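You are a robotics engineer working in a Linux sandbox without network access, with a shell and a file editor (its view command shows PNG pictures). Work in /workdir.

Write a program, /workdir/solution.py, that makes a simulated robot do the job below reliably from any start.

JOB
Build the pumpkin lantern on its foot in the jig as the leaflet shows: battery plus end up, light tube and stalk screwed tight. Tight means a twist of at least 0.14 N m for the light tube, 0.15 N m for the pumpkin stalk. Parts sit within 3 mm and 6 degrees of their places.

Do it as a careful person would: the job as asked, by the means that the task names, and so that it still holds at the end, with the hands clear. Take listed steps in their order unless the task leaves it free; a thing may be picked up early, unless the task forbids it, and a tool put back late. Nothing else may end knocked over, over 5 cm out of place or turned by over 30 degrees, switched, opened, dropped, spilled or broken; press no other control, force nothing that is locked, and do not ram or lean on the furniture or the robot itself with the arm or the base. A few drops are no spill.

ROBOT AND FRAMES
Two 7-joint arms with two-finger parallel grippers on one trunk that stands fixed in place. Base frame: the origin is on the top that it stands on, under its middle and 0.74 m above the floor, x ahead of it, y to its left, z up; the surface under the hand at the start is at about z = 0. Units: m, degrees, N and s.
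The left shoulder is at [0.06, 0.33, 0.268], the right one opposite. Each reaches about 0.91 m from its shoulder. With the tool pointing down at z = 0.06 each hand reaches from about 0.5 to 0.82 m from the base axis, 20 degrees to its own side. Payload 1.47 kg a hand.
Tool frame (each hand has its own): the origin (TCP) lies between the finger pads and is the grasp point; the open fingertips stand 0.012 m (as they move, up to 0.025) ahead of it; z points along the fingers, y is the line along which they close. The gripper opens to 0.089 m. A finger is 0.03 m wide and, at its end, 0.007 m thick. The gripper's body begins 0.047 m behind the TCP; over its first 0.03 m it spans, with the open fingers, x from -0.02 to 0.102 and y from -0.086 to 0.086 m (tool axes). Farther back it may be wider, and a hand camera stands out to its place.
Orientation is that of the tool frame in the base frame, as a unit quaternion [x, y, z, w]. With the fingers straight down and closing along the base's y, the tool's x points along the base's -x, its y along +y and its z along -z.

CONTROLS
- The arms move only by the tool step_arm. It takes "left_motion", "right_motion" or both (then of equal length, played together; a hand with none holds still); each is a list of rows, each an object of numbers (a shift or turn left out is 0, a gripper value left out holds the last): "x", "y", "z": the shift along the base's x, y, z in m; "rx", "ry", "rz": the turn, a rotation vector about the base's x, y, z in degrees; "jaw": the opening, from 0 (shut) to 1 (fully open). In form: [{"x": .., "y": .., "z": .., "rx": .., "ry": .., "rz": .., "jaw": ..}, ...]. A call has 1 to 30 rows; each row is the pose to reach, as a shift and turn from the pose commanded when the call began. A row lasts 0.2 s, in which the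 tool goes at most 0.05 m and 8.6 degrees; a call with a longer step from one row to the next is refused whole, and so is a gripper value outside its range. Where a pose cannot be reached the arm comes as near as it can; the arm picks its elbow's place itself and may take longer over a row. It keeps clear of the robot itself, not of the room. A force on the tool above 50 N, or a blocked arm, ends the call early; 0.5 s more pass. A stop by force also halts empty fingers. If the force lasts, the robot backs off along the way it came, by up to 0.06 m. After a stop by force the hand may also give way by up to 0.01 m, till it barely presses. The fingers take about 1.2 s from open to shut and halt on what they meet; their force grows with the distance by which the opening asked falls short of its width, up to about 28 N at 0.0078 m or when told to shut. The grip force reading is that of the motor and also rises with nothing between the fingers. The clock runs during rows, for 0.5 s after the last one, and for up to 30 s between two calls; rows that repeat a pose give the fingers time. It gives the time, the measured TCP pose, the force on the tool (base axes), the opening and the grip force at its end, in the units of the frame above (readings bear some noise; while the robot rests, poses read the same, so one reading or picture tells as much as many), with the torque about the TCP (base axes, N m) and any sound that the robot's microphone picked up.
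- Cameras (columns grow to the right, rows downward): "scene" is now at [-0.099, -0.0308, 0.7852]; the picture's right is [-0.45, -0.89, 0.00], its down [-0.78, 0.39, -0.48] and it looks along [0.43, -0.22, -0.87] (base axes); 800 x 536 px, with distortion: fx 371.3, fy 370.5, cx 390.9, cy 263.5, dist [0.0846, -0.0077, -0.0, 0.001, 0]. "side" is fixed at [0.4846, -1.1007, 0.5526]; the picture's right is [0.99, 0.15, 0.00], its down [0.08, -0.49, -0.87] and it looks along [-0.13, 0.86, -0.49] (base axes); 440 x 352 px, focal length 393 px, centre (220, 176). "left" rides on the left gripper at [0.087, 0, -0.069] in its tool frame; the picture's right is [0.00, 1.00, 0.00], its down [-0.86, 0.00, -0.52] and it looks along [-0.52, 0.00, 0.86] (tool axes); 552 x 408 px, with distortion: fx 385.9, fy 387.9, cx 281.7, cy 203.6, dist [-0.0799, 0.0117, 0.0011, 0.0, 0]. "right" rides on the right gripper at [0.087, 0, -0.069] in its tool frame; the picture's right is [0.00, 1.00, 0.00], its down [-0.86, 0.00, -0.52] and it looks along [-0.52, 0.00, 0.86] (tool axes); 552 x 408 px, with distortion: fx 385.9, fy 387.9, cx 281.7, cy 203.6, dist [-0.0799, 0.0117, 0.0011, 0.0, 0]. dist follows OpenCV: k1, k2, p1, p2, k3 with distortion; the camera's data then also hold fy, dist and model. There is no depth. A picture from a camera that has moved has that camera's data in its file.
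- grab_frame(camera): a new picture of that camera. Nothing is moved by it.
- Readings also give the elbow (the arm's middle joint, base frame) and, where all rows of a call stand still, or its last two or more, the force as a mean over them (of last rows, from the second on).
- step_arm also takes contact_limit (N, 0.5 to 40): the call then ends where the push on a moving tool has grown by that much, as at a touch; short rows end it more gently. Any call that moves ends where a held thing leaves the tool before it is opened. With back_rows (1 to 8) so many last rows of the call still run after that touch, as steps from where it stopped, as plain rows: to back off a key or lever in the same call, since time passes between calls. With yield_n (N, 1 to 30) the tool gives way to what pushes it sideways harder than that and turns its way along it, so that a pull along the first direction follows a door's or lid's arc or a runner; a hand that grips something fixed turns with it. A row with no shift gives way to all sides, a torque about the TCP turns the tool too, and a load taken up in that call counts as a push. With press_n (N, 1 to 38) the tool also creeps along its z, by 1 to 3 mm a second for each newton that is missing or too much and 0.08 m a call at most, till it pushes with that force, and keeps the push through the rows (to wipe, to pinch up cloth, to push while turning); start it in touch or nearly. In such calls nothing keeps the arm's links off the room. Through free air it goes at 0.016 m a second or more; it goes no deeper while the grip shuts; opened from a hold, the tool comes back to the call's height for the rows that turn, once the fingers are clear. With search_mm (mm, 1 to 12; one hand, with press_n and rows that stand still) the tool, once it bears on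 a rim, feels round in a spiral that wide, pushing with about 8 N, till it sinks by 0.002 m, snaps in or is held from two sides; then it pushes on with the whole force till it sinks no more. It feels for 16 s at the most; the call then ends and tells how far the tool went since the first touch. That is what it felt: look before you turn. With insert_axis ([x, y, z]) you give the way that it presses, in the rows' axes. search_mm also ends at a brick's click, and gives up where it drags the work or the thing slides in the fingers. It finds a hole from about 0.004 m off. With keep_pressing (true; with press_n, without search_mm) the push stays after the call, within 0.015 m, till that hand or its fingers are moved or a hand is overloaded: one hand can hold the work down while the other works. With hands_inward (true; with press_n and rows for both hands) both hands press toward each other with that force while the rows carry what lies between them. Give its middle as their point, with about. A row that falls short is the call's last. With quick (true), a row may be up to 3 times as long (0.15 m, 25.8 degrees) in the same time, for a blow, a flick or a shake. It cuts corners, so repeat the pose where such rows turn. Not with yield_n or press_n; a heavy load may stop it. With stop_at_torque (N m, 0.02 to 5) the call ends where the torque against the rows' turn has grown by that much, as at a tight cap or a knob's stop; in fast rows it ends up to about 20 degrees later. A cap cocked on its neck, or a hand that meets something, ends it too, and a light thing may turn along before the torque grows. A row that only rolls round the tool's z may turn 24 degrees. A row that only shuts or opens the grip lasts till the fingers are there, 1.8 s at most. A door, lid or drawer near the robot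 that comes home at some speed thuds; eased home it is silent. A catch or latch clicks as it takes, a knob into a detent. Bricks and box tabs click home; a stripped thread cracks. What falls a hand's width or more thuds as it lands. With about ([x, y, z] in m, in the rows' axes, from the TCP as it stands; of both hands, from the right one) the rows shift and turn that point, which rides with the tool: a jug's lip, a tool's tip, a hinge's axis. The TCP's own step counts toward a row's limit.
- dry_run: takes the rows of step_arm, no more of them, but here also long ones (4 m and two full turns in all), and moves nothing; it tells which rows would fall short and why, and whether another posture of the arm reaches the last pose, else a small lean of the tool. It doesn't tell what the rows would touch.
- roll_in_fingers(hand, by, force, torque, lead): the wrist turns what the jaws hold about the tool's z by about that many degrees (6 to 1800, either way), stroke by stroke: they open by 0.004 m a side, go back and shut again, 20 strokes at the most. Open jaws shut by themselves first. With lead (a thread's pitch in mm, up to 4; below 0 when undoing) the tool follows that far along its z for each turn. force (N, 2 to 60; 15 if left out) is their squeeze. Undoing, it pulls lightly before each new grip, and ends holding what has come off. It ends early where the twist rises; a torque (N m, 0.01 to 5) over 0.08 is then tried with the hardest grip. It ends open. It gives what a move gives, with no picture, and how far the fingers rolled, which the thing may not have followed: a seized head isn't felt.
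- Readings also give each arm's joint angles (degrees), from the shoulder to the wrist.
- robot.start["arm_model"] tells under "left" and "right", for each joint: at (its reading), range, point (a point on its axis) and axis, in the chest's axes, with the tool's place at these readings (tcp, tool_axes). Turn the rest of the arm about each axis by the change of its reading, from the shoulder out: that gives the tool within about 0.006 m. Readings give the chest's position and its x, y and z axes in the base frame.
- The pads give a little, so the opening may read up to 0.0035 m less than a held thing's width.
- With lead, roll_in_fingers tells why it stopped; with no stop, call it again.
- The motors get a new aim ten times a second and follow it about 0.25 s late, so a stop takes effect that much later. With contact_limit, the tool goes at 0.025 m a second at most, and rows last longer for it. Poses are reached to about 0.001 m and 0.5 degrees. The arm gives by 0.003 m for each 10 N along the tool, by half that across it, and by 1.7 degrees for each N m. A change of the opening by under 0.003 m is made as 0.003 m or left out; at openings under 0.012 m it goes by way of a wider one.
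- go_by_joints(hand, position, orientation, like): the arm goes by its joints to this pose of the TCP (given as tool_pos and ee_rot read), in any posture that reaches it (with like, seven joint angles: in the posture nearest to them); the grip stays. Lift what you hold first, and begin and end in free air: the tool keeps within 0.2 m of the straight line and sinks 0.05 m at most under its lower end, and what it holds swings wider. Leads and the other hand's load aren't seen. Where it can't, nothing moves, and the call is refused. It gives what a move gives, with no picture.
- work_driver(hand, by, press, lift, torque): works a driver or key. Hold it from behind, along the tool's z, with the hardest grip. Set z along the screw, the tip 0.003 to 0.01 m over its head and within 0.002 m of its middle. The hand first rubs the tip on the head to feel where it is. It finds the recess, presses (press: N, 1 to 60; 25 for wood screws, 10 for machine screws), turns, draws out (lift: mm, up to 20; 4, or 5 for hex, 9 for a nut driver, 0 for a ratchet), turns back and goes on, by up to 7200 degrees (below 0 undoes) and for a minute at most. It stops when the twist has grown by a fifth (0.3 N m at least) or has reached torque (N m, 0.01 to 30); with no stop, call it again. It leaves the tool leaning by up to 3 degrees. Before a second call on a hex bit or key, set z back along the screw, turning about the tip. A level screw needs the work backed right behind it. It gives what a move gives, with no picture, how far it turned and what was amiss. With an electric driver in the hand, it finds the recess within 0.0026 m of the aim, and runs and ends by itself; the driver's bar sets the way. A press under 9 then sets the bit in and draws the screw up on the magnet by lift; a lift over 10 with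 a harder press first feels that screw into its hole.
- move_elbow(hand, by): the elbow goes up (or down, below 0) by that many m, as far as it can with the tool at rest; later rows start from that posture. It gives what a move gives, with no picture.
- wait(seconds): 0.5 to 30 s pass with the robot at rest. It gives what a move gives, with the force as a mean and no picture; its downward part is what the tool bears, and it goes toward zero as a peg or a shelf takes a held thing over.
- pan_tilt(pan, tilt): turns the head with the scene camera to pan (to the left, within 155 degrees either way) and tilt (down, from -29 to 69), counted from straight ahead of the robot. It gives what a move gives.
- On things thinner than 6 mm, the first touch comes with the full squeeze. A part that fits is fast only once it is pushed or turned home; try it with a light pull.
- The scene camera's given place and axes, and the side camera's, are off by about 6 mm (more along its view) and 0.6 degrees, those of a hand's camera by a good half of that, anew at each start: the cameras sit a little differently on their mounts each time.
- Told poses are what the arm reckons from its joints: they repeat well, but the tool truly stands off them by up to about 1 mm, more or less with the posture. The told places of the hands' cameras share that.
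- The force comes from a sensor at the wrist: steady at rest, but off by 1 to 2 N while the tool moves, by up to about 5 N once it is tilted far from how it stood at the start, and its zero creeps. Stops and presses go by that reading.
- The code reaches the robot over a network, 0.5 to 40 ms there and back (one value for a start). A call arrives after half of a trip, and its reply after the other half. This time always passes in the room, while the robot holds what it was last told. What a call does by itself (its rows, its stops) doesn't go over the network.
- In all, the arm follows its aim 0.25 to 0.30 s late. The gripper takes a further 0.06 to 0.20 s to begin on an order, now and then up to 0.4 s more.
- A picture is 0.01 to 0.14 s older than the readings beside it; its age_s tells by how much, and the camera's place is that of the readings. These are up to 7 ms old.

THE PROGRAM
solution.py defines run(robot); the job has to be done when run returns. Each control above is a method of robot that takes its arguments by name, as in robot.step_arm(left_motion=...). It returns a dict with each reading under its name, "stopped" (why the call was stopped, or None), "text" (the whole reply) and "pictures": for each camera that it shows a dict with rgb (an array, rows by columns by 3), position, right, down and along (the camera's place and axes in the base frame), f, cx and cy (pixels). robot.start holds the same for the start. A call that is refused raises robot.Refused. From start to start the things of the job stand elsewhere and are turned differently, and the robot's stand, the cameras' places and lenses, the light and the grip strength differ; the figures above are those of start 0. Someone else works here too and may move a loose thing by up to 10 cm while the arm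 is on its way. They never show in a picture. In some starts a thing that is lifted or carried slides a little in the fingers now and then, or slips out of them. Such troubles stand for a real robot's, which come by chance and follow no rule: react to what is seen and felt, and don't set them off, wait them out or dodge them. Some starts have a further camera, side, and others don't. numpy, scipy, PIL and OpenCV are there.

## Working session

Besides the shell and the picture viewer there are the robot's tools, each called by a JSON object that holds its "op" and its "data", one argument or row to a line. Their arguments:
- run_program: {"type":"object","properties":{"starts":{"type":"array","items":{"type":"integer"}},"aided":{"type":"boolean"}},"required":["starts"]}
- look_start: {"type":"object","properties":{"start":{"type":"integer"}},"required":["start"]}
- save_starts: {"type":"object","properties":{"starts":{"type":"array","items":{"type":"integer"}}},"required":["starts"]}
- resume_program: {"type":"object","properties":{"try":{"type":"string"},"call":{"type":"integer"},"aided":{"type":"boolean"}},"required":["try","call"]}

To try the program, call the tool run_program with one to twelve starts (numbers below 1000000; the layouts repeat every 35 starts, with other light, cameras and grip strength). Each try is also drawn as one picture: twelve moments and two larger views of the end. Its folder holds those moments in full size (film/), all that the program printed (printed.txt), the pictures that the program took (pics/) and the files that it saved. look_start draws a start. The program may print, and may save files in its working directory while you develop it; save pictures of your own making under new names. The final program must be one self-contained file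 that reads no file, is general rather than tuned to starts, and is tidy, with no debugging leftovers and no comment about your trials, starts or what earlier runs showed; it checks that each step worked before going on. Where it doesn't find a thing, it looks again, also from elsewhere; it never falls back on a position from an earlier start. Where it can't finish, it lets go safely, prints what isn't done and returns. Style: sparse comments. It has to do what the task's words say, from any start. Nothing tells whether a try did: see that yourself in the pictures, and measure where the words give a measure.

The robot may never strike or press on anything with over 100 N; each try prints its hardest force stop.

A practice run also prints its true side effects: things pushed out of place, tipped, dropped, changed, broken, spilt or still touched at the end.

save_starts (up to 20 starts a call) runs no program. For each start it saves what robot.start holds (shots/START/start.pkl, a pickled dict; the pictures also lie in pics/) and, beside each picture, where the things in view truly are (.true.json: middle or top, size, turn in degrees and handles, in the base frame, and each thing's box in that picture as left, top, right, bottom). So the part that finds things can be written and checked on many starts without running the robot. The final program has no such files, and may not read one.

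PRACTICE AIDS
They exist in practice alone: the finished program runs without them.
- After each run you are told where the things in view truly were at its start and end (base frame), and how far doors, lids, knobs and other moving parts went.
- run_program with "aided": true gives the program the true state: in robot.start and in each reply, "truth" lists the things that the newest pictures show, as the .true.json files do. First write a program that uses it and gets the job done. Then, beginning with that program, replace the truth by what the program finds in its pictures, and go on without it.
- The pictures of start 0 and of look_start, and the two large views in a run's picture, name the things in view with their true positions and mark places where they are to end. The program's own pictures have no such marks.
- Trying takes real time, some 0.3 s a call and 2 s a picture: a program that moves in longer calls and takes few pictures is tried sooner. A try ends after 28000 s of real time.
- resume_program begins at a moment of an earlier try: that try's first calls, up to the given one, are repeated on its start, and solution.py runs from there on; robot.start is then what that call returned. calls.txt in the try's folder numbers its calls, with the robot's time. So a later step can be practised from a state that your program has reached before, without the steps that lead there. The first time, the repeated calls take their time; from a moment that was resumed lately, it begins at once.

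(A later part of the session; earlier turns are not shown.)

{"op": "run_program", "data": {
  "starts": [3016,3017,3018,3019,3020,3021,3022,3023]
}}

```text
start 3016: the program ran to its end; ended at 1028 s after 538 calls; force stops 0; side effects: none; picture: runs/064_start3016/film.png
truly, at the start (base frame, m): battery middle [0.349, -0.062, 0.025], turned -6.0 degrees; pumpkin lobe middle [0.075, -0.078, 0.019], turned 60.0 degrees; pumpkin lobe middle [0.16, -0.183, 0.019], turned 107.0 degrees; pumpkin lobe middle [0.316, 0.01, 0.037], turned 138.0 degrees; pumpkin lobe middle [0.233, -0.273, 0.019], turned -138.0 degrees; pumpkin lobe middle [0.559, -0.189, 0.019], turned -141.0 degrees; pumpkin lobe middle [0.599, -0.526, 0.019], turned -140.0 degrees; pumpkin crown middle [0.205, 0.165, 0.012], turned 137.0 degrees; pumpkin leaf middle [0.543, -0.424, 0.004], turned -20.0 degrees; light tube middle [0.397, -0.344, 0.016], turned -50.0 degrees; pumpkin stalk middle [0.707, -0.406, 0.016], turned -151.0 degrees; lantern leaflet middle [0.555, 0.095, 0.133], turned -49.0 degrees; lantern foot middle [0.375, -0.191, 0.016], turned -45.0 degrees
truly, at the end (base frame, m): battery middle [0.375, -0.191, 0.029], turned -38.0 degrees; pumpkin lobe middle [0.361, -0.235, 0.06], turned -107.0 degrees; pumpkin lobe middle [0.406, -0.225, 0.06], turned -47.0 degrees; pumpkin lobe middle [0.343, -0.157, 0.06], turned 133.0 degrees; pumpkin lobe middle [0.42, -0.18, 0.06], turned 13.0 degrees; pumpkin lobe middle [0.389, -0.146, 0.06], turned 73.0 degrees; pumpkin lobe middle [0.33, -0.201, 0.06], turned -167.0 degrees; pumpkin crown middle [0.375, -0.191, 0.119], turned 58.0 degrees; pumpkin leaf middle [0.39, -0.205, 0.135], turned -45.0 degrees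; light tube middle [0.375, -0.191, 0.085], turned 165.0 degrees; pumpkin stalk middle [0.375, -0.191, 0.155], turned -102.0 degrees; lantern leaflet middle [0.555, 0.095, 0.133], turned -49.0 degrees
The lantern is built.

start 3017: the program ran to its end; ended at 978 s after 507 calls; force stops 0; side effects: none; picture: runs/064_start3017/film.png
truly, at the start (base frame, m): battery middle [0.437, 0.063, 0.025], turned -143.0 degrees; pumpkin lobe middle [0.168, 0.191, 0.019], turned -20.0 degrees; pumpkin lobe middle [0.229, 0.237, 0.019], turned 25.0 degrees; pumpkin lobe middle [0.509, 0.436, 0.019], turned -167.0 degrees; pumpkin lobe middle [0.044, 0.121, 0.019], turned -75.0 degrees; pumpkin lobe middle [0.326, -0.028, 0.019], turned -53.0 degrees; pumpkin lobe middle [0.367, 0.196, 0.019], turned 34.0 degrees; pumpkin crown middle [0.69, 0.325, 0.012], turned -64.0 degrees; pumpkin leaf middle [0.039, -0.147, 0.004], turned 68.0 degrees; light tube middle [0.261, 0.001, 0.016], turned -163.0 degrees; pumpkin stalk middle [0.103, -0.051, 0.016], turned 25.0 degrees; lantern leaflet middle [0.6, -0.043, 0.133], turned -132.0 degrees; lantern foot middle [0.304, 0.12, 0.016], turned -135.0 degrees
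truly, at the end (base frame, m): battery middle [0.304, 0.121, 0.029], turned -147.0 degrees; pumpkin lobe middle [0.293, 0.165, 0.06], turned 103.0 degrees; pumpkin lobe middle [0.337, 0.152, 0.06], turned 43.0 degrees; pumpkin lobe middle [0.315, 0.076, 0.06], turned -77.0 degrees; pumpkin lobe middle [0.26, 0.134, 0.06], turned 163.0 degrees; pumpkin lobe middle [0.27, 0.089, 0.06], turned -137.0 degrees; pumpkin lobe middle [0.348, 0.107, 0.06], turned -16.0 degrees; pumpkin crown middle [0.304, 0.121, 0.119], turned -114.0 degrees; pumpkin leaf middle [0.289, 0.106, 0.135], turned -137.0 degrees; light tube middle [0.304, 0.12, 0.085], turned 75.0 degrees; pumpkin stalk middle [0.304, 0.12, 0.155], turned 45.0 degrees; lantern leaflet middle [0.6, -0.043, 0.133], turned -132.0 degrees
The lantern is built.

start 3018: the program ran to its end; ended at 1102 s after 572 calls; force stops 0; side effects: none; picture: runs/064_start3018/film.png
truly, at the start (base frame, m): battery middle [0.286, 0.245, 0.025], turned -129.0 degrees; pumpkin lobe middle [0.487, 0.132, 0.019], turned -127.0 degrees; pumpkin lobe middle [0.661, 0.306, 0.019], turned 63.0 degrees; pumpkin lobe middle [0.407, 0.461, 0.019], turned 78.0 degrees; pumpkin lobe middle [0.094, 0.118, 0.019], turned 20.0 degrees; pumpkin lobe middle [0.242, 0.074, 0.037], turned 23.0 degrees; pumpkin lobe middle [0.109, -0.136, 0.019], turned 45.0 degrees; pumpkin crown middle [0.737, 0.472, 0.012], turned 80.0 degrees; pumpkin leaf middle [0.31, -0.19, 0.004], turned 157.0 degrees; light tube middle [0.202, 0.256, 0.016], turned 52.0 degrees; pumpkin stalk middle [0.196, 0.171, 0.016], turned -69.0 degrees; lantern leaflet middle [0.672, 0.033, 0.133], turned -133.0 degrees; lantern foot middle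 [0.375, 0.191, 0.016], turned -135.0 degrees
truly, at the end (base frame, m): battery middle [0.374, 0.191, 0.029], turned -130.0 degrees; pumpkin lobe middle [0.385, 0.146, 0.06], turned -77.0 degrees; pumpkin lobe middle [0.341, 0.159, 0.06], turned -136.0 degrees; pumpkin lobe middle [0.419, 0.178, 0.06], turned -17.0 degrees; pumpkin lobe middle [0.364, 0.236, 0.06], turned 103.0 degrees; pumpkin lobe middle [0.409, 0.223, 0.06], turned 43.0 degrees; pumpkin lobe middle [0.331, 0.204, 0.06], turned 163.0 degrees; pumpkin crown middle [0.375, 0.191, 0.119], turned 50.0 degrees; pumpkin leaf middle [0.361, 0.176, 0.135], turned -136.0 degrees; light tube middle [0.375, 0.191, 0.085], turned 26.0 degrees; pumpkin stalk middle [0.375, 0.191, 0.155], turned -143.0 degrees
add: the right hand closed to 0 mm, not 12 mm
The lantern is built.

start 3019: the program ran to its end; ended at 1043 s after 519 calls; force stops 0; side effects: none; picture: runs/064_start3019/film.png
truly, at the start (base frame, m): battery middle [0.527, -0.077, 0.025], turned 141.0 degrees; pumpkin lobe middle [0.158, 0.184, 0.019], turned -152.0 degrees; pumpkin lobe middle [0.54, -0.214, 0.02], turned 8.0 degrees; pumpkin lobe middle [0.121, -0.034, 0.019], turned 16.0 degrees; pumpkin lobe middle [0.501, -0.481, 0.019], turned -160.0 degrees; pumpkin lobe middle [0.483, -0.343, 0.019], turned 39.0 degrees; pumpkin lobe middle [0.297, -0.305, 0.019], turned -85.0 degrees; pumpkin crown middle [0.431, -0.088, 0.012], turned 103.0 degrees; pumpkin leaf middle [0.196, -0.227, 0.004], turned -179.0 degrees; light tube middle [0.188, -0.118, 0.016], turned -97.0 degrees; pumpkin stalk middle [0.401, -0.322, 0.016], turned 27.0 degrees; lantern leaflet middle [0.664, -0.168, 0.133], turned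 -90.0 degrees; lantern foot middle [0.33, -0.2, 0.016], turned -90.0 degrees
truly, at the end (base frame, m): battery middle [0.331, -0.2, 0.029], turned 166.0 degrees; pumpkin lobe middle [0.329, -0.247, 0.06], turned -92.0 degrees; pumpkin lobe middle [0.289, -0.222, 0.06], turned -152.0 degrees; pumpkin lobe middle [0.331, -0.154, 0.06], turned 88.0 degrees; pumpkin lobe middle [0.291, -0.176, 0.06], turned 148.0 degrees; pumpkin lobe middle [0.371, -0.178, 0.06], turned 28.0 degrees; pumpkin lobe middle [0.369, -0.224, 0.06], turned -32.0 degrees; pumpkin crown middle [0.33, -0.201, 0.119], turned 95.0 degrees; pumpkin leaf middle [0.33, -0.221, 0.135], turned -91.0 degrees; light tube middle [0.33, -0.2, 0.085], turned 0.0 degrees; pumpkin stalk middle [0.33, -0.2, 0.155], turned -7.0 degrees; lantern foot middle [0.33, -0.2, 0.016], turned -92.0 degrees
add: the light tube is not where it was
The lantern is built.

start 3020: the program ran to its end; ended at 1138 s after 584 calls; force stops 0; side effects: none; picture: runs/064_start3020/film.png
truly, at the start (base frame, m): battery middle [0.525, 0.162, 0.025], turned 149.0 degrees; pumpkin lobe middle [0.277, 0.412, 0.019], turned 8.0 degrees; pumpkin lobe middle [0.394, 0.288, 0.019], turned 91.0 degrees; pumpkin lobe middle [0.587, 0.181, 0.019], turned -19.0 degrees; pumpkin lobe middle [0.291, 0.096, 0.019], turned 179.0 degrees; pumpkin lobe middle [0.223, 0.274, 0.019], turned -76.0 degrees; pumpkin lobe middle [0.267, 0.13, 0.025], turned 104.0 degrees; pumpkin crown middle [0.715, 0.303, 0.012], turned -1.0 degrees; pumpkin leaf middle [0.125, -0.098, 0.004], turned 98.0 degrees; light tube middle [0.093, 0.07, 0.016], turned 54.0 degrees; pumpkin stalk middle [0.27, -0.07, 0.016], turned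 -129.0 degrees; lantern leaflet middle [0.571, -0.06, 0.133], turned -134.0 degrees; lantern foot middle [0.375, 0.191, 0.016], turned -135.0 degrees
truly, at the end (base frame, m): battery middle [0.374, 0.191, 0.029], turned 121.0 degrees; pumpkin lobe middle [0.385, 0.146, 0.06], turned -76.0 degrees; pumpkin lobe middle [0.419, 0.178, 0.06], turned -17.0 degrees; pumpkin lobe middle [0.364, 0.236, 0.06], turned 103.0 degrees; pumpkin lobe middle [0.341, 0.159, 0.06], turned -137.0 degrees; pumpkin lobe middle [0.408, 0.222, 0.06], turned 43.0 degrees; pumpkin lobe middle [0.331, 0.204, 0.06], turned 163.0 degrees; pumpkin crown middle [0.374, 0.191, 0.119], turned 39.0 degrees; pumpkin leaf middle [0.36, 0.176, 0.135], turned -136.0 degrees; light tube middle [0.375, 0.191, 0.085], turned 52.0 degrees; pumpkin stalk middle [0.375, 0.191, 0.155], turned 142.0 degrees; lantern leaflet middle [0.571, -0.06, 0.133], turned -134.0 degrees
add: the lobe has slid in the left hand
add: no way was found to grip the lobe
add: no way was found to grip the lobe
add: no way was found to grip the lobe
add: the left hand closed to 0 mm, not 12 mm
add: no way was found to grip the lobe
The lantern is built.

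start 3021: the program ran to its end; ended at 1245 s after 630 calls; force stops 0; side effects: none; picture: runs/064_start3021/film.png
truly, at the start (base frame, m): battery middle [0.156, 0.172, 0.025], turned -55.0 degrees; pumpkin lobe middle [0.149, -0.134, 0.019], turned -4.0 degrees; pumpkin lobe middle [0.249, 0.381, 0.019], turned 154.0 degrees; pumpkin lobe middle [0.227, 0.31, 0.019], turned -37.0 degrees; pumpkin lobe middle [0.33, -0.443, 0.019], turned 132.0 degrees; pumpkin lobe middle [0.201, 0.074, 0.019], turned 147.0 degrees; pumpkin lobe middle [0.161, -0.019, 0.019], turned -158.0 degrees; pumpkin crown middle [0.417, 0.27, 0.012], turned 93.0 degrees; pumpkin leaf middle [0.512, -0.29, 0.004], turned -137.0 degrees; light tube middle [0.388, -0.074, 0.016], turned -75.0 degrees; pumpkin stalk middle [0.054, -0.22, 0.016], turned -134.0 degrees; lantern leaflet middle [0.604, 0.014, 0.133], turned -87.0 degrees; lantern foot middle [0.28, -0.05, 0.016], turned -90.0 degrees
truly, at the end (base frame, m): battery middle [0.28, -0.05, 0.029], turned -46.0 degrees; pumpkin lobe middle [0.282, -0.004, 0.06], turned 88.0 degrees; pumpkin lobe middle [0.24, -0.072, 0.06], turned -152.0 degrees; pumpkin lobe middle [0.279, -0.096, 0.06], turned -92.0 degrees; pumpkin lobe middle [0.241, -0.026, 0.06], turned 148.0 degrees; pumpkin lobe middle [0.321, -0.028, 0.06], turned 28.0 degrees; pumpkin lobe middle [0.319, -0.075, 0.06], turned -32.0 degrees; pumpkin crown middle [0.281, -0.05, 0.119], turned -7.0 degrees; pumpkin leaf middle [0.28, -0.071, 0.135], turned -92.0 degrees; light tube middle [0.28, -0.05, 0.085], turned 56.0 degrees; pumpkin stalk middle [0.28, -0.05, 0.155], turned 122.0 degrees
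add: the battery is not where it was
add: the battery is not where it was
The lantern is built.

start 3022: the program ran to its end; ended at 932 s after 482 calls; force stops 0; side effects: none; picture: runs/064_start3022/film.png
truly, at the start (base frame, m): battery middle [0.4, 0.102, 0.025], turned -170.0 degrees; pumpkin lobe middle [0.232, 0.341, 0.019], turned -72.0 degrees; pumpkin lobe middle [0.483, 0.217, 0.019], turned 134.0 degrees; pumpkin lobe middle [0.625, 0.223, 0.019], turned 179.0 degrees; pumpkin lobe middle [0.27, 0.11, 0.019], turned 141.0 degrees; pumpkin lobe middle [0.119, 0.106, 0.019], turned 161.0 degrees; pumpkin lobe middle [0.39, -0.041, 0.019], turned 123.0 degrees; pumpkin crown middle [0.62, 0.462, 0.012], turned 138.0 degrees; pumpkin leaf middle [0.282, -0.123, 0.004], turned 92.0 degrees; light tube middle [0.202, 0.047, 0.067], turned -56.0 degrees; pumpkin stalk middle [0.09, -0.037, 0.016], turned -116.0 degrees; lantern leaflet middle [0.649, 0.024, 0.133], turned -138.0 degrees; lantern foot middle [0.375, 0.191, 0.016], turned -135.0 degrees
truly, at the end (base frame, m): battery middle [0.374, 0.191, 0.029], turned -148.0 degrees; pumpkin lobe middle [0.409, 0.223, 0.06], turned 43.0 degrees; pumpkin lobe middle [0.419, 0.178, 0.06], turned -17.0 degrees; pumpkin lobe middle [0.341, 0.159, 0.06], turned -137.0 degrees; pumpkin lobe middle [0.385, 0.146, 0.06], turned -77.0 degrees; pumpkin lobe middle [0.331, 0.204, 0.06], turned 163.0 degrees; pumpkin lobe middle [0.365, 0.236, 0.06], turned 103.0 degrees; pumpkin crown middle [0.375, 0.191, 0.119], turned 110.0 degrees; pumpkin leaf middle [0.36, 0.176, 0.135], turned -136.0 degrees; light tube middle [0.375, 0.191, 0.085], turned 17.0 degrees; pumpkin stalk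 middle [0.375, 0.191, 0.155], turned -100.0 degrees
The lantern is built.

start 3023: the program ran to its end; ended at 990 s after 526 calls; force stops 0; side effects: none; picture: runs/064_start3023/film.png
truly, at the start (base frame, m): battery middle [0.286, 0.168, 0.025], turned 159.0 degrees; pumpkin lobe middle [0.136, -0.127, 0.019], turned -130.0 degrees; pumpkin lobe middle [0.436, 0.193, 0.019], turned -134.0 degrees; pumpkin lobe middle [0.265, 0.336, 0.019], turned -125.0 degrees; pumpkin lobe middle [0.222, -0.355, 0.019], turned -55.0 degrees; pumpkin lobe middle [0.368, -0.21, 0.019], turned 52.0 degrees; pumpkin lobe middle [0.305, -0.348, 0.019], turned 141.0 degrees; pumpkin crown middle [0.478, 0.306, 0.012], turned -16.0 degrees; pumpkin leaf middle [0.379, -0.43, 0.004], turned 178.0 degrees; light tube middle [0.573, -0.462, 0.016], turned -21.0 degrees; pumpkin stalk middle [0.463, -0.127, 0.016], turned 99.0 degrees; lantern leaflet middle [0.631, -0.03, 0.133], turned -93.0 degrees; lantern foot middle [0.33, -0.1, 0.016], turned -90.0 degrees
truly, at the end (base frame, m): battery middle [0.33, -0.1, 0.029], turned 161.0 degrees; pumpkin lobe middle [0.328, -0.146, 0.06], turned -92.0 degrees; pumpkin lobe middle [0.29, -0.122, 0.06], turned -151.0 degrees; pumpkin lobe middle [0.291, -0.075, 0.06], turned 148.0 degrees; pumpkin lobe middle [0.332, -0.053, 0.06], turned 88.0 degrees; pumpkin lobe middle [0.371, -0.078, 0.06], turned 28.0 degrees; pumpkin lobe middle [0.369, -0.125, 0.06], turned -32.0 degrees; pumpkin crown middle [0.33, -0.099, 0.119], turned -23.0 degrees; pumpkin leaf middle [0.33, -0.121, 0.135], turned -91.0 degrees; light tube middle [0.33, -0.1, 0.085], turned 119.0 degrees; pumpkin stalk middle [0.33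, -0.1, 0.155], turned 78.0 degrees
The lantern is built.
```

{"op": "run_program", "data": {
  "starts": [3024,3025,3026,3027,3028,3029,3030,3031]
}}

```text
start 3024: the program ran to its end; ended at 972 s after 493 calls; force stops 0; side effects: none; picture: runs/065_start3024/film.png
truly, at the start (base frame, m): battery middle [0.038, -0.162, 0.025], turned -162.0 degrees; pumpkin lobe middle [0.287, 0.132, 0.019], turned -21.0 degrees; pumpkin lobe middle [0.248, 0.037, 0.019], turned 175.0 degrees; pumpkin lobe middle [0.178, -0.174, 0.019], turned 167.0 degrees; pumpkin lobe middle [0.272, -0.283, 0.019], turned -60.0 degrees; pumpkin lobe middle [0.253, -0.145, 0.019], turned -27.0 degrees; pumpkin lobe middle [0.479, -0.093, 0.019], turned -86.0 degrees; pumpkin crown middle [0.112, 0.117, 0.012], turned 167.0 degrees; pumpkin leaf middle [0.62, -0.356, 0.004], turned 47.0 degrees; light tube middle [0.5, -0.237, 0.016], turned -20.0 degrees; pumpkin stalk middle [0.695, -0.265, 0.016], turned 1.0 degrees; lantern leaflet middle [0.609, 0.03, 0.133], turned -48.0 degrees; lantern foot middle [0.375, -0.191, 0.016], turned -45.0 degrees
truly, at the end (base frame, m): battery middle [0.375, -0.19, 0.029], turned -160.0 degrees; pumpkin lobe middle [0.343, -0.157, 0.06], turned 133.0 degrees; pumpkin lobe middle [0.33, -0.201, 0.06], turned -167.0 degrees; pumpkin lobe middle [0.388, -0.146, 0.06], turned 73.0 degrees; pumpkin lobe middle [0.407, -0.224, 0.06], turned -47.0 degrees; pumpkin lobe middle [0.361, -0.235, 0.06], turned -107.0 degrees; pumpkin lobe middle [0.42, -0.18, 0.06], turned 13.0 degrees; pumpkin crown middle [0.375, -0.19, 0.119], turned 100.0 degrees; pumpkin leaf middle [0.389, -0.205, 0.135], turned -46.0 degrees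; light tube middle [0.375, -0.191, 0.085], turned 73.0 degrees; pumpkin stalk middle [0.375, -0.191, 0.155], turned 24.0 degrees; lantern leaflet middle [0.609, 0.03, 0.133], turned -48.0 degrees
The lantern is built.

start 3025: the program ran to its end; ended at 1050 s after 524 calls; force stops 0; side effects: none; picture: runs/065_start3025/film.png
truly, at the start (base frame, m): battery middle [0.476, 0.13, 0.025], turned -128.0 degrees; pumpkin lobe middle [0.484, -0.063, 0.019], turned -111.0 degrees; pumpkin lobe middle [0.482, -0.133, 0.019], turned 152.0 degrees; pumpkin lobe middle [0.292, 0.258, 0.019], turned 79.0 degrees; pumpkin lobe middle [0.235, -0.151, 0.019], turned -155.0 degrees; pumpkin lobe middle [0.155, -0.028, 0.019], turned -126.0 degrees; pumpkin lobe middle [0.246, -0.475, 0.019], turned -144.0 degrees; pumpkin crown middle [0.182, 0.046, 0.012], turned -4.0 degrees; pumpkin leaf middle [0.378, -0.54, 0.004], turned 148.0 degrees; light tube middle [0.322, -0.213, 0.016], turned 47.0 degrees; pumpkin stalk middle [0.517, -0.408, 0.016], turned 100.0 degrees; lantern foot middle [0.33, -0.1, 0.016], turned -90.0 degrees; lantern leaflet middle [0.665, -0.057, 0.133], turned -90.0 degrees
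truly, at the end (base frame, m): battery middle [0.33, -0.101, 0.029], turned 165.0 degrees; pumpkin lobe middle [0.331, -0.054, 0.06], turned 89.0 degrees; pumpkin lobe middle [0.371, -0.078, 0.06], turned 28.0 degrees; pumpkin lobe middle [0.29, -0.122, 0.06], turned -152.0 degrees; pumpkin lobe middle [0.369, -0.125, 0.06], turned -32.0 degrees; pumpkin lobe middle [0.328, -0.146, 0.06], turned -92.0 degrees; pumpkin lobe middle [0.291, -0.076, 0.06], turned 148.0 degrees; pumpkin crown middle [0.33, -0.1, 0.119], turned 34.0 degrees; pumpkin leaf middle [0.33, -0.121, 0.135], turned -92.0 degrees; light tube middle [0.33, -0.1, 0.085], turned 86.0 degrees; pumpkin stalk middle [0.33, -0.1, 0.155], turned 48.0 degrees
The lantern is built.

start 3026: the program ran to its end; ended at 992 s after 527 calls; force stops 0; side effects: none; picture: runs/065_start3026/film.png
truly, at the start (base frame, m): battery middle [0.585, 0.407, 0.025], turned 95.0 degrees; pumpkin lobe middle [0.483, 0.479, 0.019], turned 127.0 degrees; pumpkin lobe middle [0.509, 0.13, 0.019], turned -1.0 degrees; pumpkin lobe middle [0.41, 0.325, 0.019], turned -118.0 degrees; pumpkin lobe middle [0.271, 0.125, 0.019], turned 11.0 degrees; pumpkin lobe middle [0.289, 0.259, 0.019], turned 176.0 degrees; pumpkin lobe middle [0.429, 0.036, 0.019], turned 141.0 degrees; pumpkin crown middle [0.684, 0.302, 0.012], turned 127.0 degrees; pumpkin leaf middle [0.098, 0.042, 0.004], turned 11.0 degrees; light tube middle [0.185, 0.194, 0.016], turned 63.0 degrees; pumpkin stalk middle [0.053, 0.101, 0.016], turned 33.0 degrees; lantern leaflet middle [0.6, -0.046, 0.133], turned -133.0 degrees; lantern foot middle [0.375, 0.191, 0.016], turned -135.0 degrees
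truly, at the end (base frame, m): battery middle [0.374, 0.191, 0.029], turned 71.0 degrees; pumpkin lobe middle [0.419, 0.177, 0.06], turned -17.0 degrees; pumpkin lobe middle [0.409, 0.222, 0.06], turned 43.0 degrees; pumpkin lobe middle [0.364, 0.236, 0.06], turned 104.0 degrees; pumpkin lobe middle [0.341, 0.159, 0.06], turned -137.0 degrees; pumpkin lobe middle [0.331, 0.204, 0.06], turned 164.0 degrees; pumpkin lobe middle [0.385, 0.146, 0.06], turned -77.0 degrees; pumpkin crown middle [0.375, 0.191, 0.119], turned 50.0 degrees; pumpkin leaf middle [0.36, 0.177, 0.135], turned -136.0 degrees; light tube middle [0.375, 0.191, 0.085], turned 117.0 degrees; pumpkin stalk middle [0.375, 0.191, 0.155], turned -98.0 degrees; lantern leaflet middle [0.6, -0.046, 0.133], turned -133.0 degrees
add: the leaf slipped out of the right hand
The lantern is built.

start 3027: the program ran to its end; ended at 1028 s after 551 calls; force stops 0; side effects: none; picture: runs/065_start3027/film.png
truly, at the start (base frame, m): battery middle [0.18, -0.046, 0.025], turned 13.0 degrees; pumpkin lobe middle [0.089, -0.12, 0.019], turned -126.0 degrees; pumpkin lobe middle [0.371, 0.196, 0.019], turned 82.0 degrees; pumpkin lobe middle [0.101, 0.113, 0.019], turned 118.0 degrees; pumpkin lobe middle [0.245, -0.286, 0.019], turned 125.0 degrees; pumpkin lobe middle [0.255, -0.143, 0.019], turned 16.0 degrees; pumpkin lobe middle [0.306, -0.108, 0.019], turned -29.0 degrees; pumpkin crown middle [0.235, 0.03, 0.012], turned 47.0 degrees; pumpkin leaf middle [0.583, -0.449, 0.004], turned -142.0 degrees; light tube middle [0.758, -0.324, 0.016], turned 16.0 degrees; pumpkin stalk middle [0.427, -0.322, 0.016], turned 51.0 degrees; lantern leaflet middle [0.594, -0.026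, 0.133], turned -52.0 degrees; lantern foot middle [0.375, -0.191, 0.016], turned -45.0 degrees
truly, at the end (base frame, m): battery middle [0.374, -0.191, 0.029], turned -41.0 degrees; pumpkin lobe middle [0.33, -0.201, 0.06], turned -167.0 degrees; pumpkin lobe middle [0.343, -0.157, 0.06], turned 133.0 degrees; pumpkin lobe middle [0.419, -0.18, 0.06], turned 13.0 degrees; pumpkin lobe middle [0.406, -0.225, 0.06], turned -47.0 degrees; pumpkin lobe middle [0.361, -0.235, 0.06], turned -107.0 degrees; pumpkin lobe middle [0.388, -0.147, 0.06], turned 73.0 degrees; pumpkin crown middle [0.374, -0.191, 0.119], turned 93.0 degrees; pumpkin leaf middle [0.389, -0.206, 0.135], turned -46.0 degrees; light tube middle [0.375, -0.191, 0.085], turned 154.0 degrees; pumpkin stalk middle [0.375, -0.191, 0.155], turned 12.0 degrees
add: the light tube slipped out of the right hand
add: the lobe is not seen in the right hand
add: the lobe has slid in the right hand
add: the lobe has slid in the right hand
The lantern is built.

start 3028: the program ran to its end; ended at 980 s after 524 calls; force stops 0; side effects: none; picture: runs/065_start3028/film.png
truly, at the start (base frame, m): battery middle [0.464, 0.336, 0.025], turned 138.0 degrees; pumpkin lobe middle [0.193, 0.323, 0.019], turned 73.0 degrees; pumpkin lobe middle [0.392, 0.452, 0.019], turned -145.0 degrees; pumpkin lobe middle [0.157, 0.492, 0.019], turned -177.0 degrees; pumpkin lobe middle [0.272, -0.074, 0.019], turned 136.0 degrees; pumpkin lobe middle [0.549, -0.188, 0.019], turned 45.0 degrees; pumpkin lobe middle [0.271, 0.292, 0.019], turned 50.0 degrees; pumpkin crown middle [0.439, 0.65, 0.012], turned -154.0 degrees; pumpkin leaf middle [0.395, 0.099, 0.004], turned -39.0 degrees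; light tube middle [0.345, -0.165, 0.016], turned 0.0 degrees; pumpkin stalk middle [0.439, -0.09, 0.016], turned 142.0 degrees; lantern foot middle [0.33, 0.2, 0.016], turned -90.0 degrees; lantern leaflet middle [0.653, 0.296, 0.133], turned -92.0 degrees
truly, at the end (base frame, m): battery middle [0.33, 0.2, 0.029], turned 120.0 degrees; pumpkin lobe middle [0.369, 0.175, 0.06], turned -32.0 degrees; pumpkin lobe middle [0.328, 0.154, 0.06], turned -92.0 degrees; pumpkin lobe middle [0.289, 0.178, 0.06], turned -152.0 degrees; pumpkin lobe middle [0.332, 0.246, 0.06], turned 88.0 degrees; pumpkin lobe middle [0.291, 0.225, 0.06], turned 148.0 degrees; pumpkin lobe middle [0.37, 0.222, 0.06], turned 28.0 degrees; pumpkin crown middle [0.33, 0.199, 0.119], turned -165.0 degrees; pumpkin leaf middle [0.33, 0.18, 0.135], turned -92.0 degrees; light tube middle [0.33, 0.2, 0.085], turned 178.0 degrees; pumpkin stalk middle [0.33, 0.2, 0.155], turned 108.0 degrees; lantern leaflet middle [0.653, 0.296, 0.133], turned -92.0 degrees; lantern foot middle [0.33, 0.2, 0.016], turned -92.0 degrees
add: the lobe slipped out of the right hand
The lantern is built.

start 3029: the program ran to its end; ended at 812 s after 271 calls; force stops 0; side effects: none; picture: runs/065_start3029/film.png
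truly, at the start (base frame, m): battery middle [0.099, 0.128, 0.025], turned 164.0 degrees; pumpkin lobe middle [0.185, -0.031, 0.019], turned 6.0 degrees; pumpkin lobe middle [0.252, -0.297, 0.019], turned 67.0 degrees; pumpkin lobe middle [0.312, -0.089, 0.019], turned -64.0 degrees; pumpkin lobe middle [0.411, -0.511, 0.019], turned 26.0 degrees; pumpkin lobe middle [0.598, -0.354, 0.019], turned 28.0 degrees; pumpkin lobe middle [0.372, -0.058, 0.019], turned -144.0 degrees; pumpkin crown middle [0.175, 0.089, 0.012], turned 138.0 degrees; pumpkin leaf middle [0.506, -0.424, 0.004], turned 169.0 degrees; light tube middle [0.5, -0.214, 0.016], turned -53.0 degrees; pumpkin stalk middle [0.728, -0.367, 0.016], turned 178.0 degrees; lantern leaflet middle [0.558, 0.06, 0.133], turned -54.0 degrees; lantern foot middle [0.375, -0.191, 0.016], turned -45.0 degrees
truly, at the end (base frame, m): battery middle [0.374, -0.191, 0.029], turned 67.0 degrees; pumpkin lobe middle [0.185, -0.031, 0.019], turned 6.0 degrees; pumpkin lobe middle [0.252, -0.297, 0.019], turned 67.0 degrees; pumpkin lobe middle [0.312, -0.089, 0.019], turned -64.0 degrees; pumpkin lobe middle [0.411, -0.511, 0.019], turned 26.0 degrees; pumpkin lobe middle [0.598, -0.354, 0.019], turned 28.0 degrees; pumpkin lobe middle [0.372, -0.058, 0.019], turned -144.0 degrees; pumpkin crown middle [0.175, 0.089, 0.012], turned 138.0 degrees; pumpkin leaf middle [0.506, -0.424, 0.004], turned 169.0 degrees; light tube middle [0.641, -0.129, 0.019], turned -108.0 degrees; pumpkin stalk middle [0.728, -0.367, 0.016], turned 178.0 degrees; lantern leaflet middle [0.556, 0.059, 0.133], turned -54.0 degrees
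add: the battery is not where it was
add: the light tube slipped out of the right hand
add: no way was found to grip the light tube
add: no way was found to grip the light tube
add: no way was found to grip the light tube
add: no way was found to grip the light tube
add: no way was found to grip the light tube
add: no way was found to grip the light tube
add: no way was found to grip the light tube
add: no way was found to grip the light tube
add: no way was found to grip the light tube
add: no way was found to grip the light tube
add: no way was found to grip the light tube
add: no way was found to grip the light tube
add: no way was found to grip the light tube
add: no way was found to grip the light tube
add: no way was found to grip the light tube
add: no way was found to grip the light tube
add: no way was found to grip the light tube
add: no way was found to grip the light tube
add: no way was found to grip the light tube
Not done: the light tube is not on; the lobe is not on; the crown is not on; the leaf is not on; the stalk is not on; the leaf is not set straight

start 3030: the program ran to its end; ended at 1008 s after 525 calls; force stops 0; side effects: none; picture: runs/065_start3030/film.png
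truly, at the start (base frame, m): battery middle [0.422, 0.487, 0.025], turned -4.0 degrees; pumpkin lobe middle [0.32, 0.277, 0.019], turned 171.0 degrees; pumpkin lobe middle [0.41, 0.332, 0.018], turned 15.0 degrees; pumpkin lobe middle [0.552, 0.484, 0.019], turned -115.0 degrees; pumpkin lobe middle [0.085, -0.089, 0.019], turned -46.0 degrees; pumpkin lobe middle [0.194, 0.199, 0.019], turned -68.0 degrees; pumpkin lobe middle [0.206, -0.024, 0.019], turned -180.0 degrees; pumpkin crown middle [0.709, 0.401, 0.012], turned -123.0 degrees; pumpkin leaf middle [0.462, 0.105, 0.004], turned -78.0 degrees; light tube middle [0.134, 0.066, 0.016], turned -161.0 degrees; pumpkin stalk middle [0.306, -0.073, 0.016], turned 75.0 degrees; lantern leaflet middle [0.586, -0.06, 0.133], turned -139.0 degrees; lantern foot middle [0.375, 0.191, 0.016], turned -135.0 degrees
truly, at the end (base frame, m): battery middle [0.375, 0.191, 0.029], turned -32.0 degrees; pumpkin lobe middle [0.385, 0.146, 0.06], turned -77.0 degrees; pumpkin lobe middle [0.419, 0.177, 0.06], turned -17.0 degrees; pumpkin lobe middle [0.409, 0.222, 0.06], turned 43.0 degrees; pumpkin lobe middle [0.331, 0.204, 0.06], turned 163.0 degrees; pumpkin lobe middle [0.341, 0.16, 0.06], turned -138.0 degrees; pumpkin lobe middle [0.365, 0.236, 0.06], turned 103.0 degrees; pumpkin crown middle [0.375, 0.191, 0.119], turned -96.0 degrees; pumpkin leaf middle [0.36, 0.176, 0.135], turned -136.0 degrees; light tube middle [0.375, 0.191, 0.085], turned 101.0 degrees; pumpkin stalk middle [0.375, 0.191, 0.155], turned -12.0 degrees; lantern leaflet middle [0.586, -0.06, 0.133], turned -139.0 degrees
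The lantern is built.

start 3031: the program ran to its end; ended at 943 s after 484 calls; force stops 0; side effects: none; picture: runs/065_start3031/film.png
truly, at the start (base frame, m): battery middle [0.283, -0.15, 0.025], turned -9.0 degrees; pumpkin lobe middle [0.243, -0.36, 0.019], turned -160.0 degrees; pumpkin lobe middle [0.376, -0.016, 0.019], turned 59.0 degrees; pumpkin lobe middle [0.474, -0.236, 0.019], turned 6.0 degrees; pumpkin lobe middle [0.388, -0.388, 0.019], turned 87.0 degrees; pumpkin lobe middle [0.602, -0.448, 0.019], turned -176.0 degrees; pumpkin lobe middle [0.672, -0.23, 0.019], turned -28.0 degrees; pumpkin crown middle [0.073, 0.102, 0.012], turned 177.0 degrees; pumpkin leaf middle [0.369, -0.323, 0.004], turned -141.0 degrees; light tube middle [0.458, -0.451, 0.016], turned -155.0 degrees; pumpkin stalk middle [0.771, -0.331, 0.016], turned 49.0 degrees; lantern leaflet middle [0.522, 0.064, 0.133], turned -46.0 degrees; lantern foot middle [0.375, -0.191, 0.016], turned -45.0 degrees
truly, at the end (base frame, m): battery middle [0.375, -0.19, 0.029], turned -33.0 degrees; pumpkin lobe middle [0.388, -0.147, 0.06], turned 73.0 degrees; pumpkin lobe middle [0.406, -0.225, 0.06], turned -46.0 degrees; pumpkin lobe middle [0.419, -0.18, 0.06], turned 14.0 degrees; pumpkin lobe middle [0.343, -0.157, 0.06], turned 133.0 degrees; pumpkin lobe middle [0.361, -0.235, 0.06], turned -107.0 degrees; pumpkin lobe middle [0.329, -0.201, 0.06], turned -167.0 degrees; pumpkin crown middle [0.374, -0.191, 0.119], turned 70.0 degrees; pumpkin leaf middle [0.389, -0.206, 0.135], turned -46.0 degrees; light tube middle [0.375, -0.191, 0.085], turned -114.0 degrees; pumpkin stalk middle [0.375, -0.191, 0.155], turned 109.0 degrees; lantern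 leaflet middle [0.522, 0.064, 0.133], turned -46.0 degrees
The lantern is built.
```

View /workdir/runs/065_start3029/film.png

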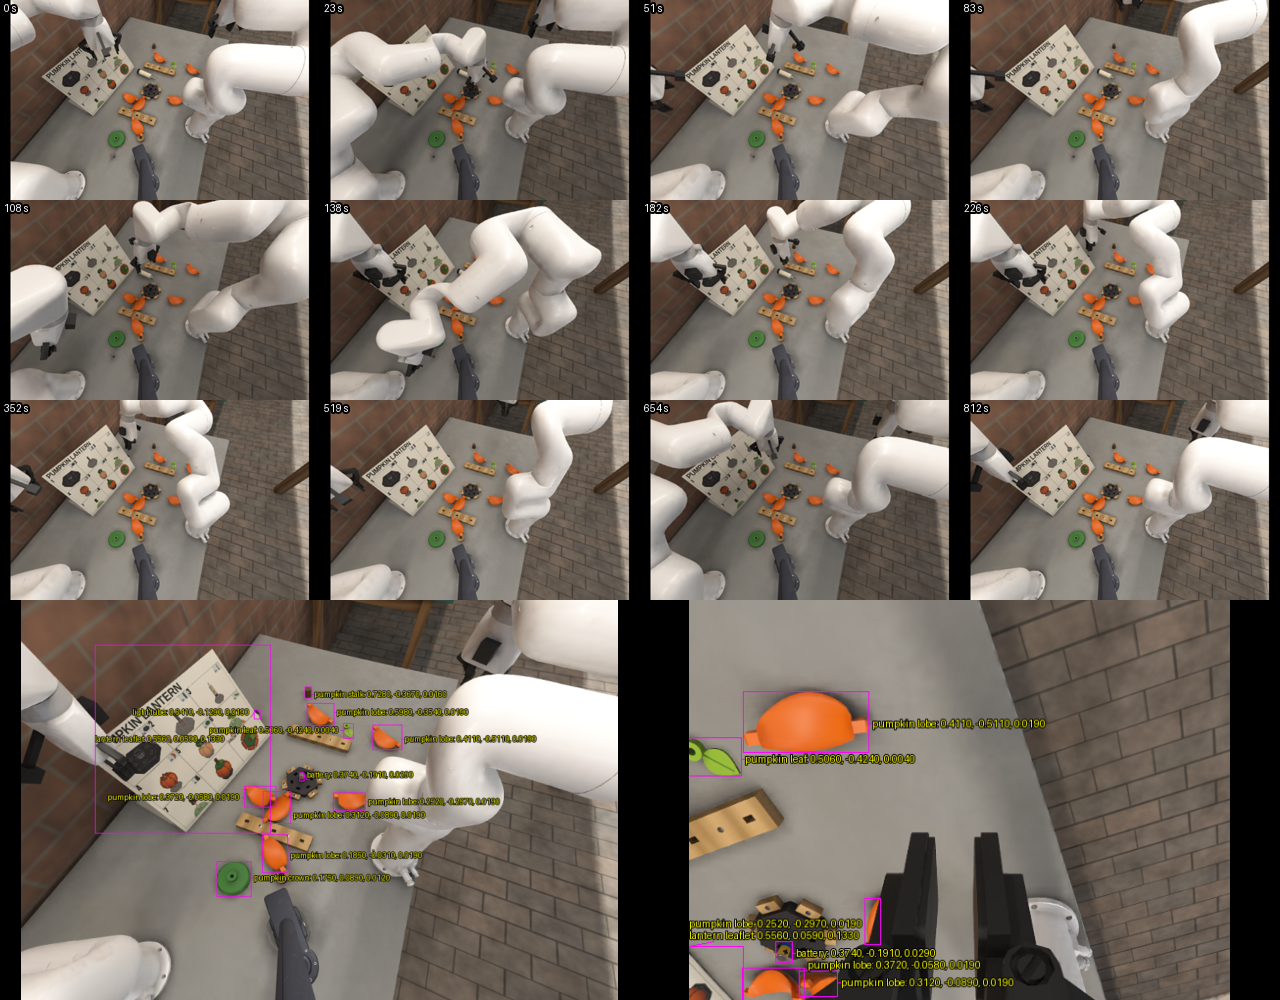

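```bash
cd /workdir; ls runs/065_start3029/pics | tail -30; sed -n '70,135p' runs/065_start3029/calls.txt | tr '\n' ';'; grep -n "^BOARD" -A22 dev/d_see.py; grep -n "def leaflet_points" -A12 dev/*.py
```

```text
257_left.json
257_left.png
262_right.json
262_right.png
266_right.json
266_right.png
269_right.json
269_right.png
273_right.json
273_right.png
278_left.json
278_left.png
281_left.json
281_left.png
284_left.json
284_left.png
289_left.json
289_left.png
294_right.json
294_right.png
297_right.json
297_right.png
301_right.json
301_right.png
304_right.json
304_right.png
309_left.json
309_left.png
313_left.json
313_left.png
70 96.5 s grab_frame;71 102.2 s go_by_joints;72 103.2 s wait;73 103.3 s grab_frame;74 108.0 s go_by_joints;75 109.0 s wait;76 109.0 s grab_frame;77 113.4 s go_by_joints;78 114.4 s wait;79 114.5 s grab_frame;80 118.8 s go_by_joints;81 119.8 s wait;82 119.8 s grab_frame;83 122.9 s go_by_joints;84 126.2 s go_by_joints;85 127.3 s wait;86 127.3 s grab_frame;87 131.3 s go_by_joints;88 134.9 s go_by_joints;89 137.4 s go_by_joints;90 138.4 s wait;91 138.4 s grab_frame;92 141.0 s step_arm;93 142.0 s go_by_joints;94 142.8 s step_arm;95 143.8 s wait;96 143.8 s grab_frame;97 145.0 s step_arm;98 146.8 s step_arm;99 148.1 s step_arm;100 149.9 s step_arm;101 152.0 s go_by_joints;102 153.0 s wait;103 153.1 s grab_frame;104 153.9 s step_arm;105 156.4 s step_arm;106 157.7 s step_arm;107 158.8 s wait;108 169.3 s step_arm;109 170.3 s step_arm;110 171.3 s wait;111 172.5 s step_arm;112 173.9 s step_arm;113 176.7 s go_by_joints;114 177.7 s wait;115 177.8 s grab_frame;116 181.6 s go_by_joints;117 182.6 s wait;118 182.6 s grab_frame;119 185.6 s step_arm;120 187.4 s go_by_joints;121 188.6 s step_arm;122 189.6 s wait;123 189.6 s grab_frame;124 192.2 s step_arm;125 193.8 s step_arm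;126 195.1 s step_arm;127 197.1 s step_arm;128 202.2 s go_by_joints;129 203.7 s go_by_joints;130 205.3 s step_arm;131 209.5 s go_by_joints;132 210.5 s wait;133 210.5 s grab_frame;134 213.4 s go_by_joints;135 214.5 s wait;86:BOARD = np.array([[-0.21, -0.096, 0.002], [0.21, -0.096, 0.002], [0.21, 0.056, 0.264], [-0.21, 0.056, 0.264]])
87-FOOT_TOP, FOOT_FLAT, SLOT_RADIUS = 0.018, 0.046, 0.031
88-# Edges of a fully open finger as its own camera sees them, in the tool frame.
89-FINGER_EDGES = np.array([[[10, 44.5, 11.8], [-10, 44.5, 11.8]], [[-15.05, 44.5, 6], [-15.05, 44.5, -8]],
90-                         [[15.3, 51.66, 8.5], [15.3, 51.66, -2]], [[15.3, 46.8, 10.9], [15.3, 50, 10.9]]]) / 1000
91-MOUNT_PLAY = np.repeat([0.004, 0.006], 3)
92-
93-
94-def flat(x, y, yaw, z=0.0):
95-    return frame((x, y, z), turn(EZ, yaw))
96-
97-
98-def along_edges(corners, n):
99-    """Points along a closed polygon, and the direction of the edge at each."""
100-    step = np.roll(corners, -1, 0) - corners
101-    share = (np.arange(n)[:, None, None] + 0.5) / n
102-    return (corners + share * step).reshape(-1, 3), np.tile(unit(step), (n, 1))
103-
104-
105-def leaflet_points():
106-    share = np.linspace(0, 1, 24)[:, None, None]
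107-    front = np.linspace(BOARD[0], BOARD[1], 32) + share * (BOARD[3] - BOARD[0])
108-    back = np.linspace(BOARD[3], BOARD[2], 16) + share[::2] * [0, 0.04, -0.264]
dev/d_see.py:105:def leaflet_points():
dev/d_see.py-106-    share = np.linspace(0, 1, 24)[:, None, None]
dev/d_see.py-107-    front = np.linspace(BOARD[0], BOARD[1], 32) + share * (BOARD[3] - BOARD[0])
dev/d_see.py-108-    back = np.linspace(BOARD[3], BOARD[2], 16) + share[::2] * [0, 0.04, -0.264]
dev/d_see.py-109-    return np.vstack([front.reshape(-1, 3), back.reshape(-1, 3), box_points([-0.21, -0.096, 0], [0.21, 0.096, 0], 0.02)])
dev/d_see.py-110-
dev/d_see.py-111-
dev/d_see.py-112-def brightness(pic):
dev/d_see.py-113-    """How much paler than the top each pixel is; not a number on the robot and at the picture's border."""
dev/d_see.py-114-    bright = np.log(cv2.GaussianBlur((pic.rgb / pic.tone).min(2).astype(np.float32), (0, 0), 1.2) + 0.05)
dev/d_see.py-115-    bright[pic.hidden > 0] = np.nan
dev/d_see.py-116-    return cv2.copyMakeBorder(bright[1:-1, 1:-1], 1, 1, 1, 1, cv2.BORDER_CONSTANT, value=np.nan)
dev/d_see.py-117-
```

```bash
cd /workdir/runs/065_start3029; ls pics/*.png | tr '\n' ' '; python3 - <<'E'
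import cv2,glob,numpy as np
fs=sorted(glob.glob('pics/*.png'))
fs=[f for f in fs if 140<=int(f[5:8])<=200][:12]
print(fs)
ims=[cv2.putText(cv2.resize(cv2.imread(f),(460,340)),f[5:],(5,20),0,0.6,(0,0,255),2) for f in fs]
while len(ims)%4: ims.append(ims[0]*0)
cv2.imwrite('/tmp/a.png',np.vstack([np.hstack(ims[i:i+4]) for i in range(0,len(ims),4)]))
E
```

```text
pics/000_left.png pics/000_right.png pics/000_scene.png pics/000_side.png pics/001_scene.png pics/003_left.png pics/005_right.png pics/009_left.png pics/012_left.png pics/016_left.png pics/019_left.png pics/023_left.png pics/028_right.png pics/031_right.png pics/035_right.png pics/038_right.png pics/042_right.png pics/046_right.png pics/049_right.png pics/053_right.png pics/058_right.png pics/063_right.png pics/067_right.png pics/070_right.png pics/074_right.png pics/079_right.png pics/084_right.png pics/088_left.png pics/092_right.png pics/096_right.png pics/099_right.png pics/104_left.png pics/111_right.png pics/116_right.png pics/124_right.png pics/138_right.png pics/142_right.png pics/147_right.png pics/160_right.png pics/164_right.png pics/167_right.png pics/171_right.png pics/174_right.png pics/177_right.png pics/182_left.png pics/185_left.png pics/189_left.png pics/192_left.png pics/197_right.png pics/200_right.png pics/204_right.png pics/207_right.png pics/213_left.png pics/216_left.png pics/220_left.png pics/223_left.png pics/229_right.png pics/232_right.png pics/236_right.png pics/239_right.png pics/246_left.png pics/250_left.png pics/254_left.png pics/257_left.png pics/262_right.png pics/266_right.png pics/269_right.png pics/273_right.png pics/278_left.png pics/281_left.png pics/284_left.png pics/289_left.png pics/294_right.png pics/297_right.png pics/301_right.png pics/304_right.png pics/309_left.png pics/313_left.png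 ['pics/142_right.png', 'pics/147_right.png', 'pics/160_right.png', 'pics/164_right.png', 'pics/167_right.png', 'pics/171_right.png', 'pics/174_right.png', 'pics/177_right.png', 'pics/182_left.png', 'pics/185_left.png', 'pics/189_left.png', 'pics/192_left.png']
```

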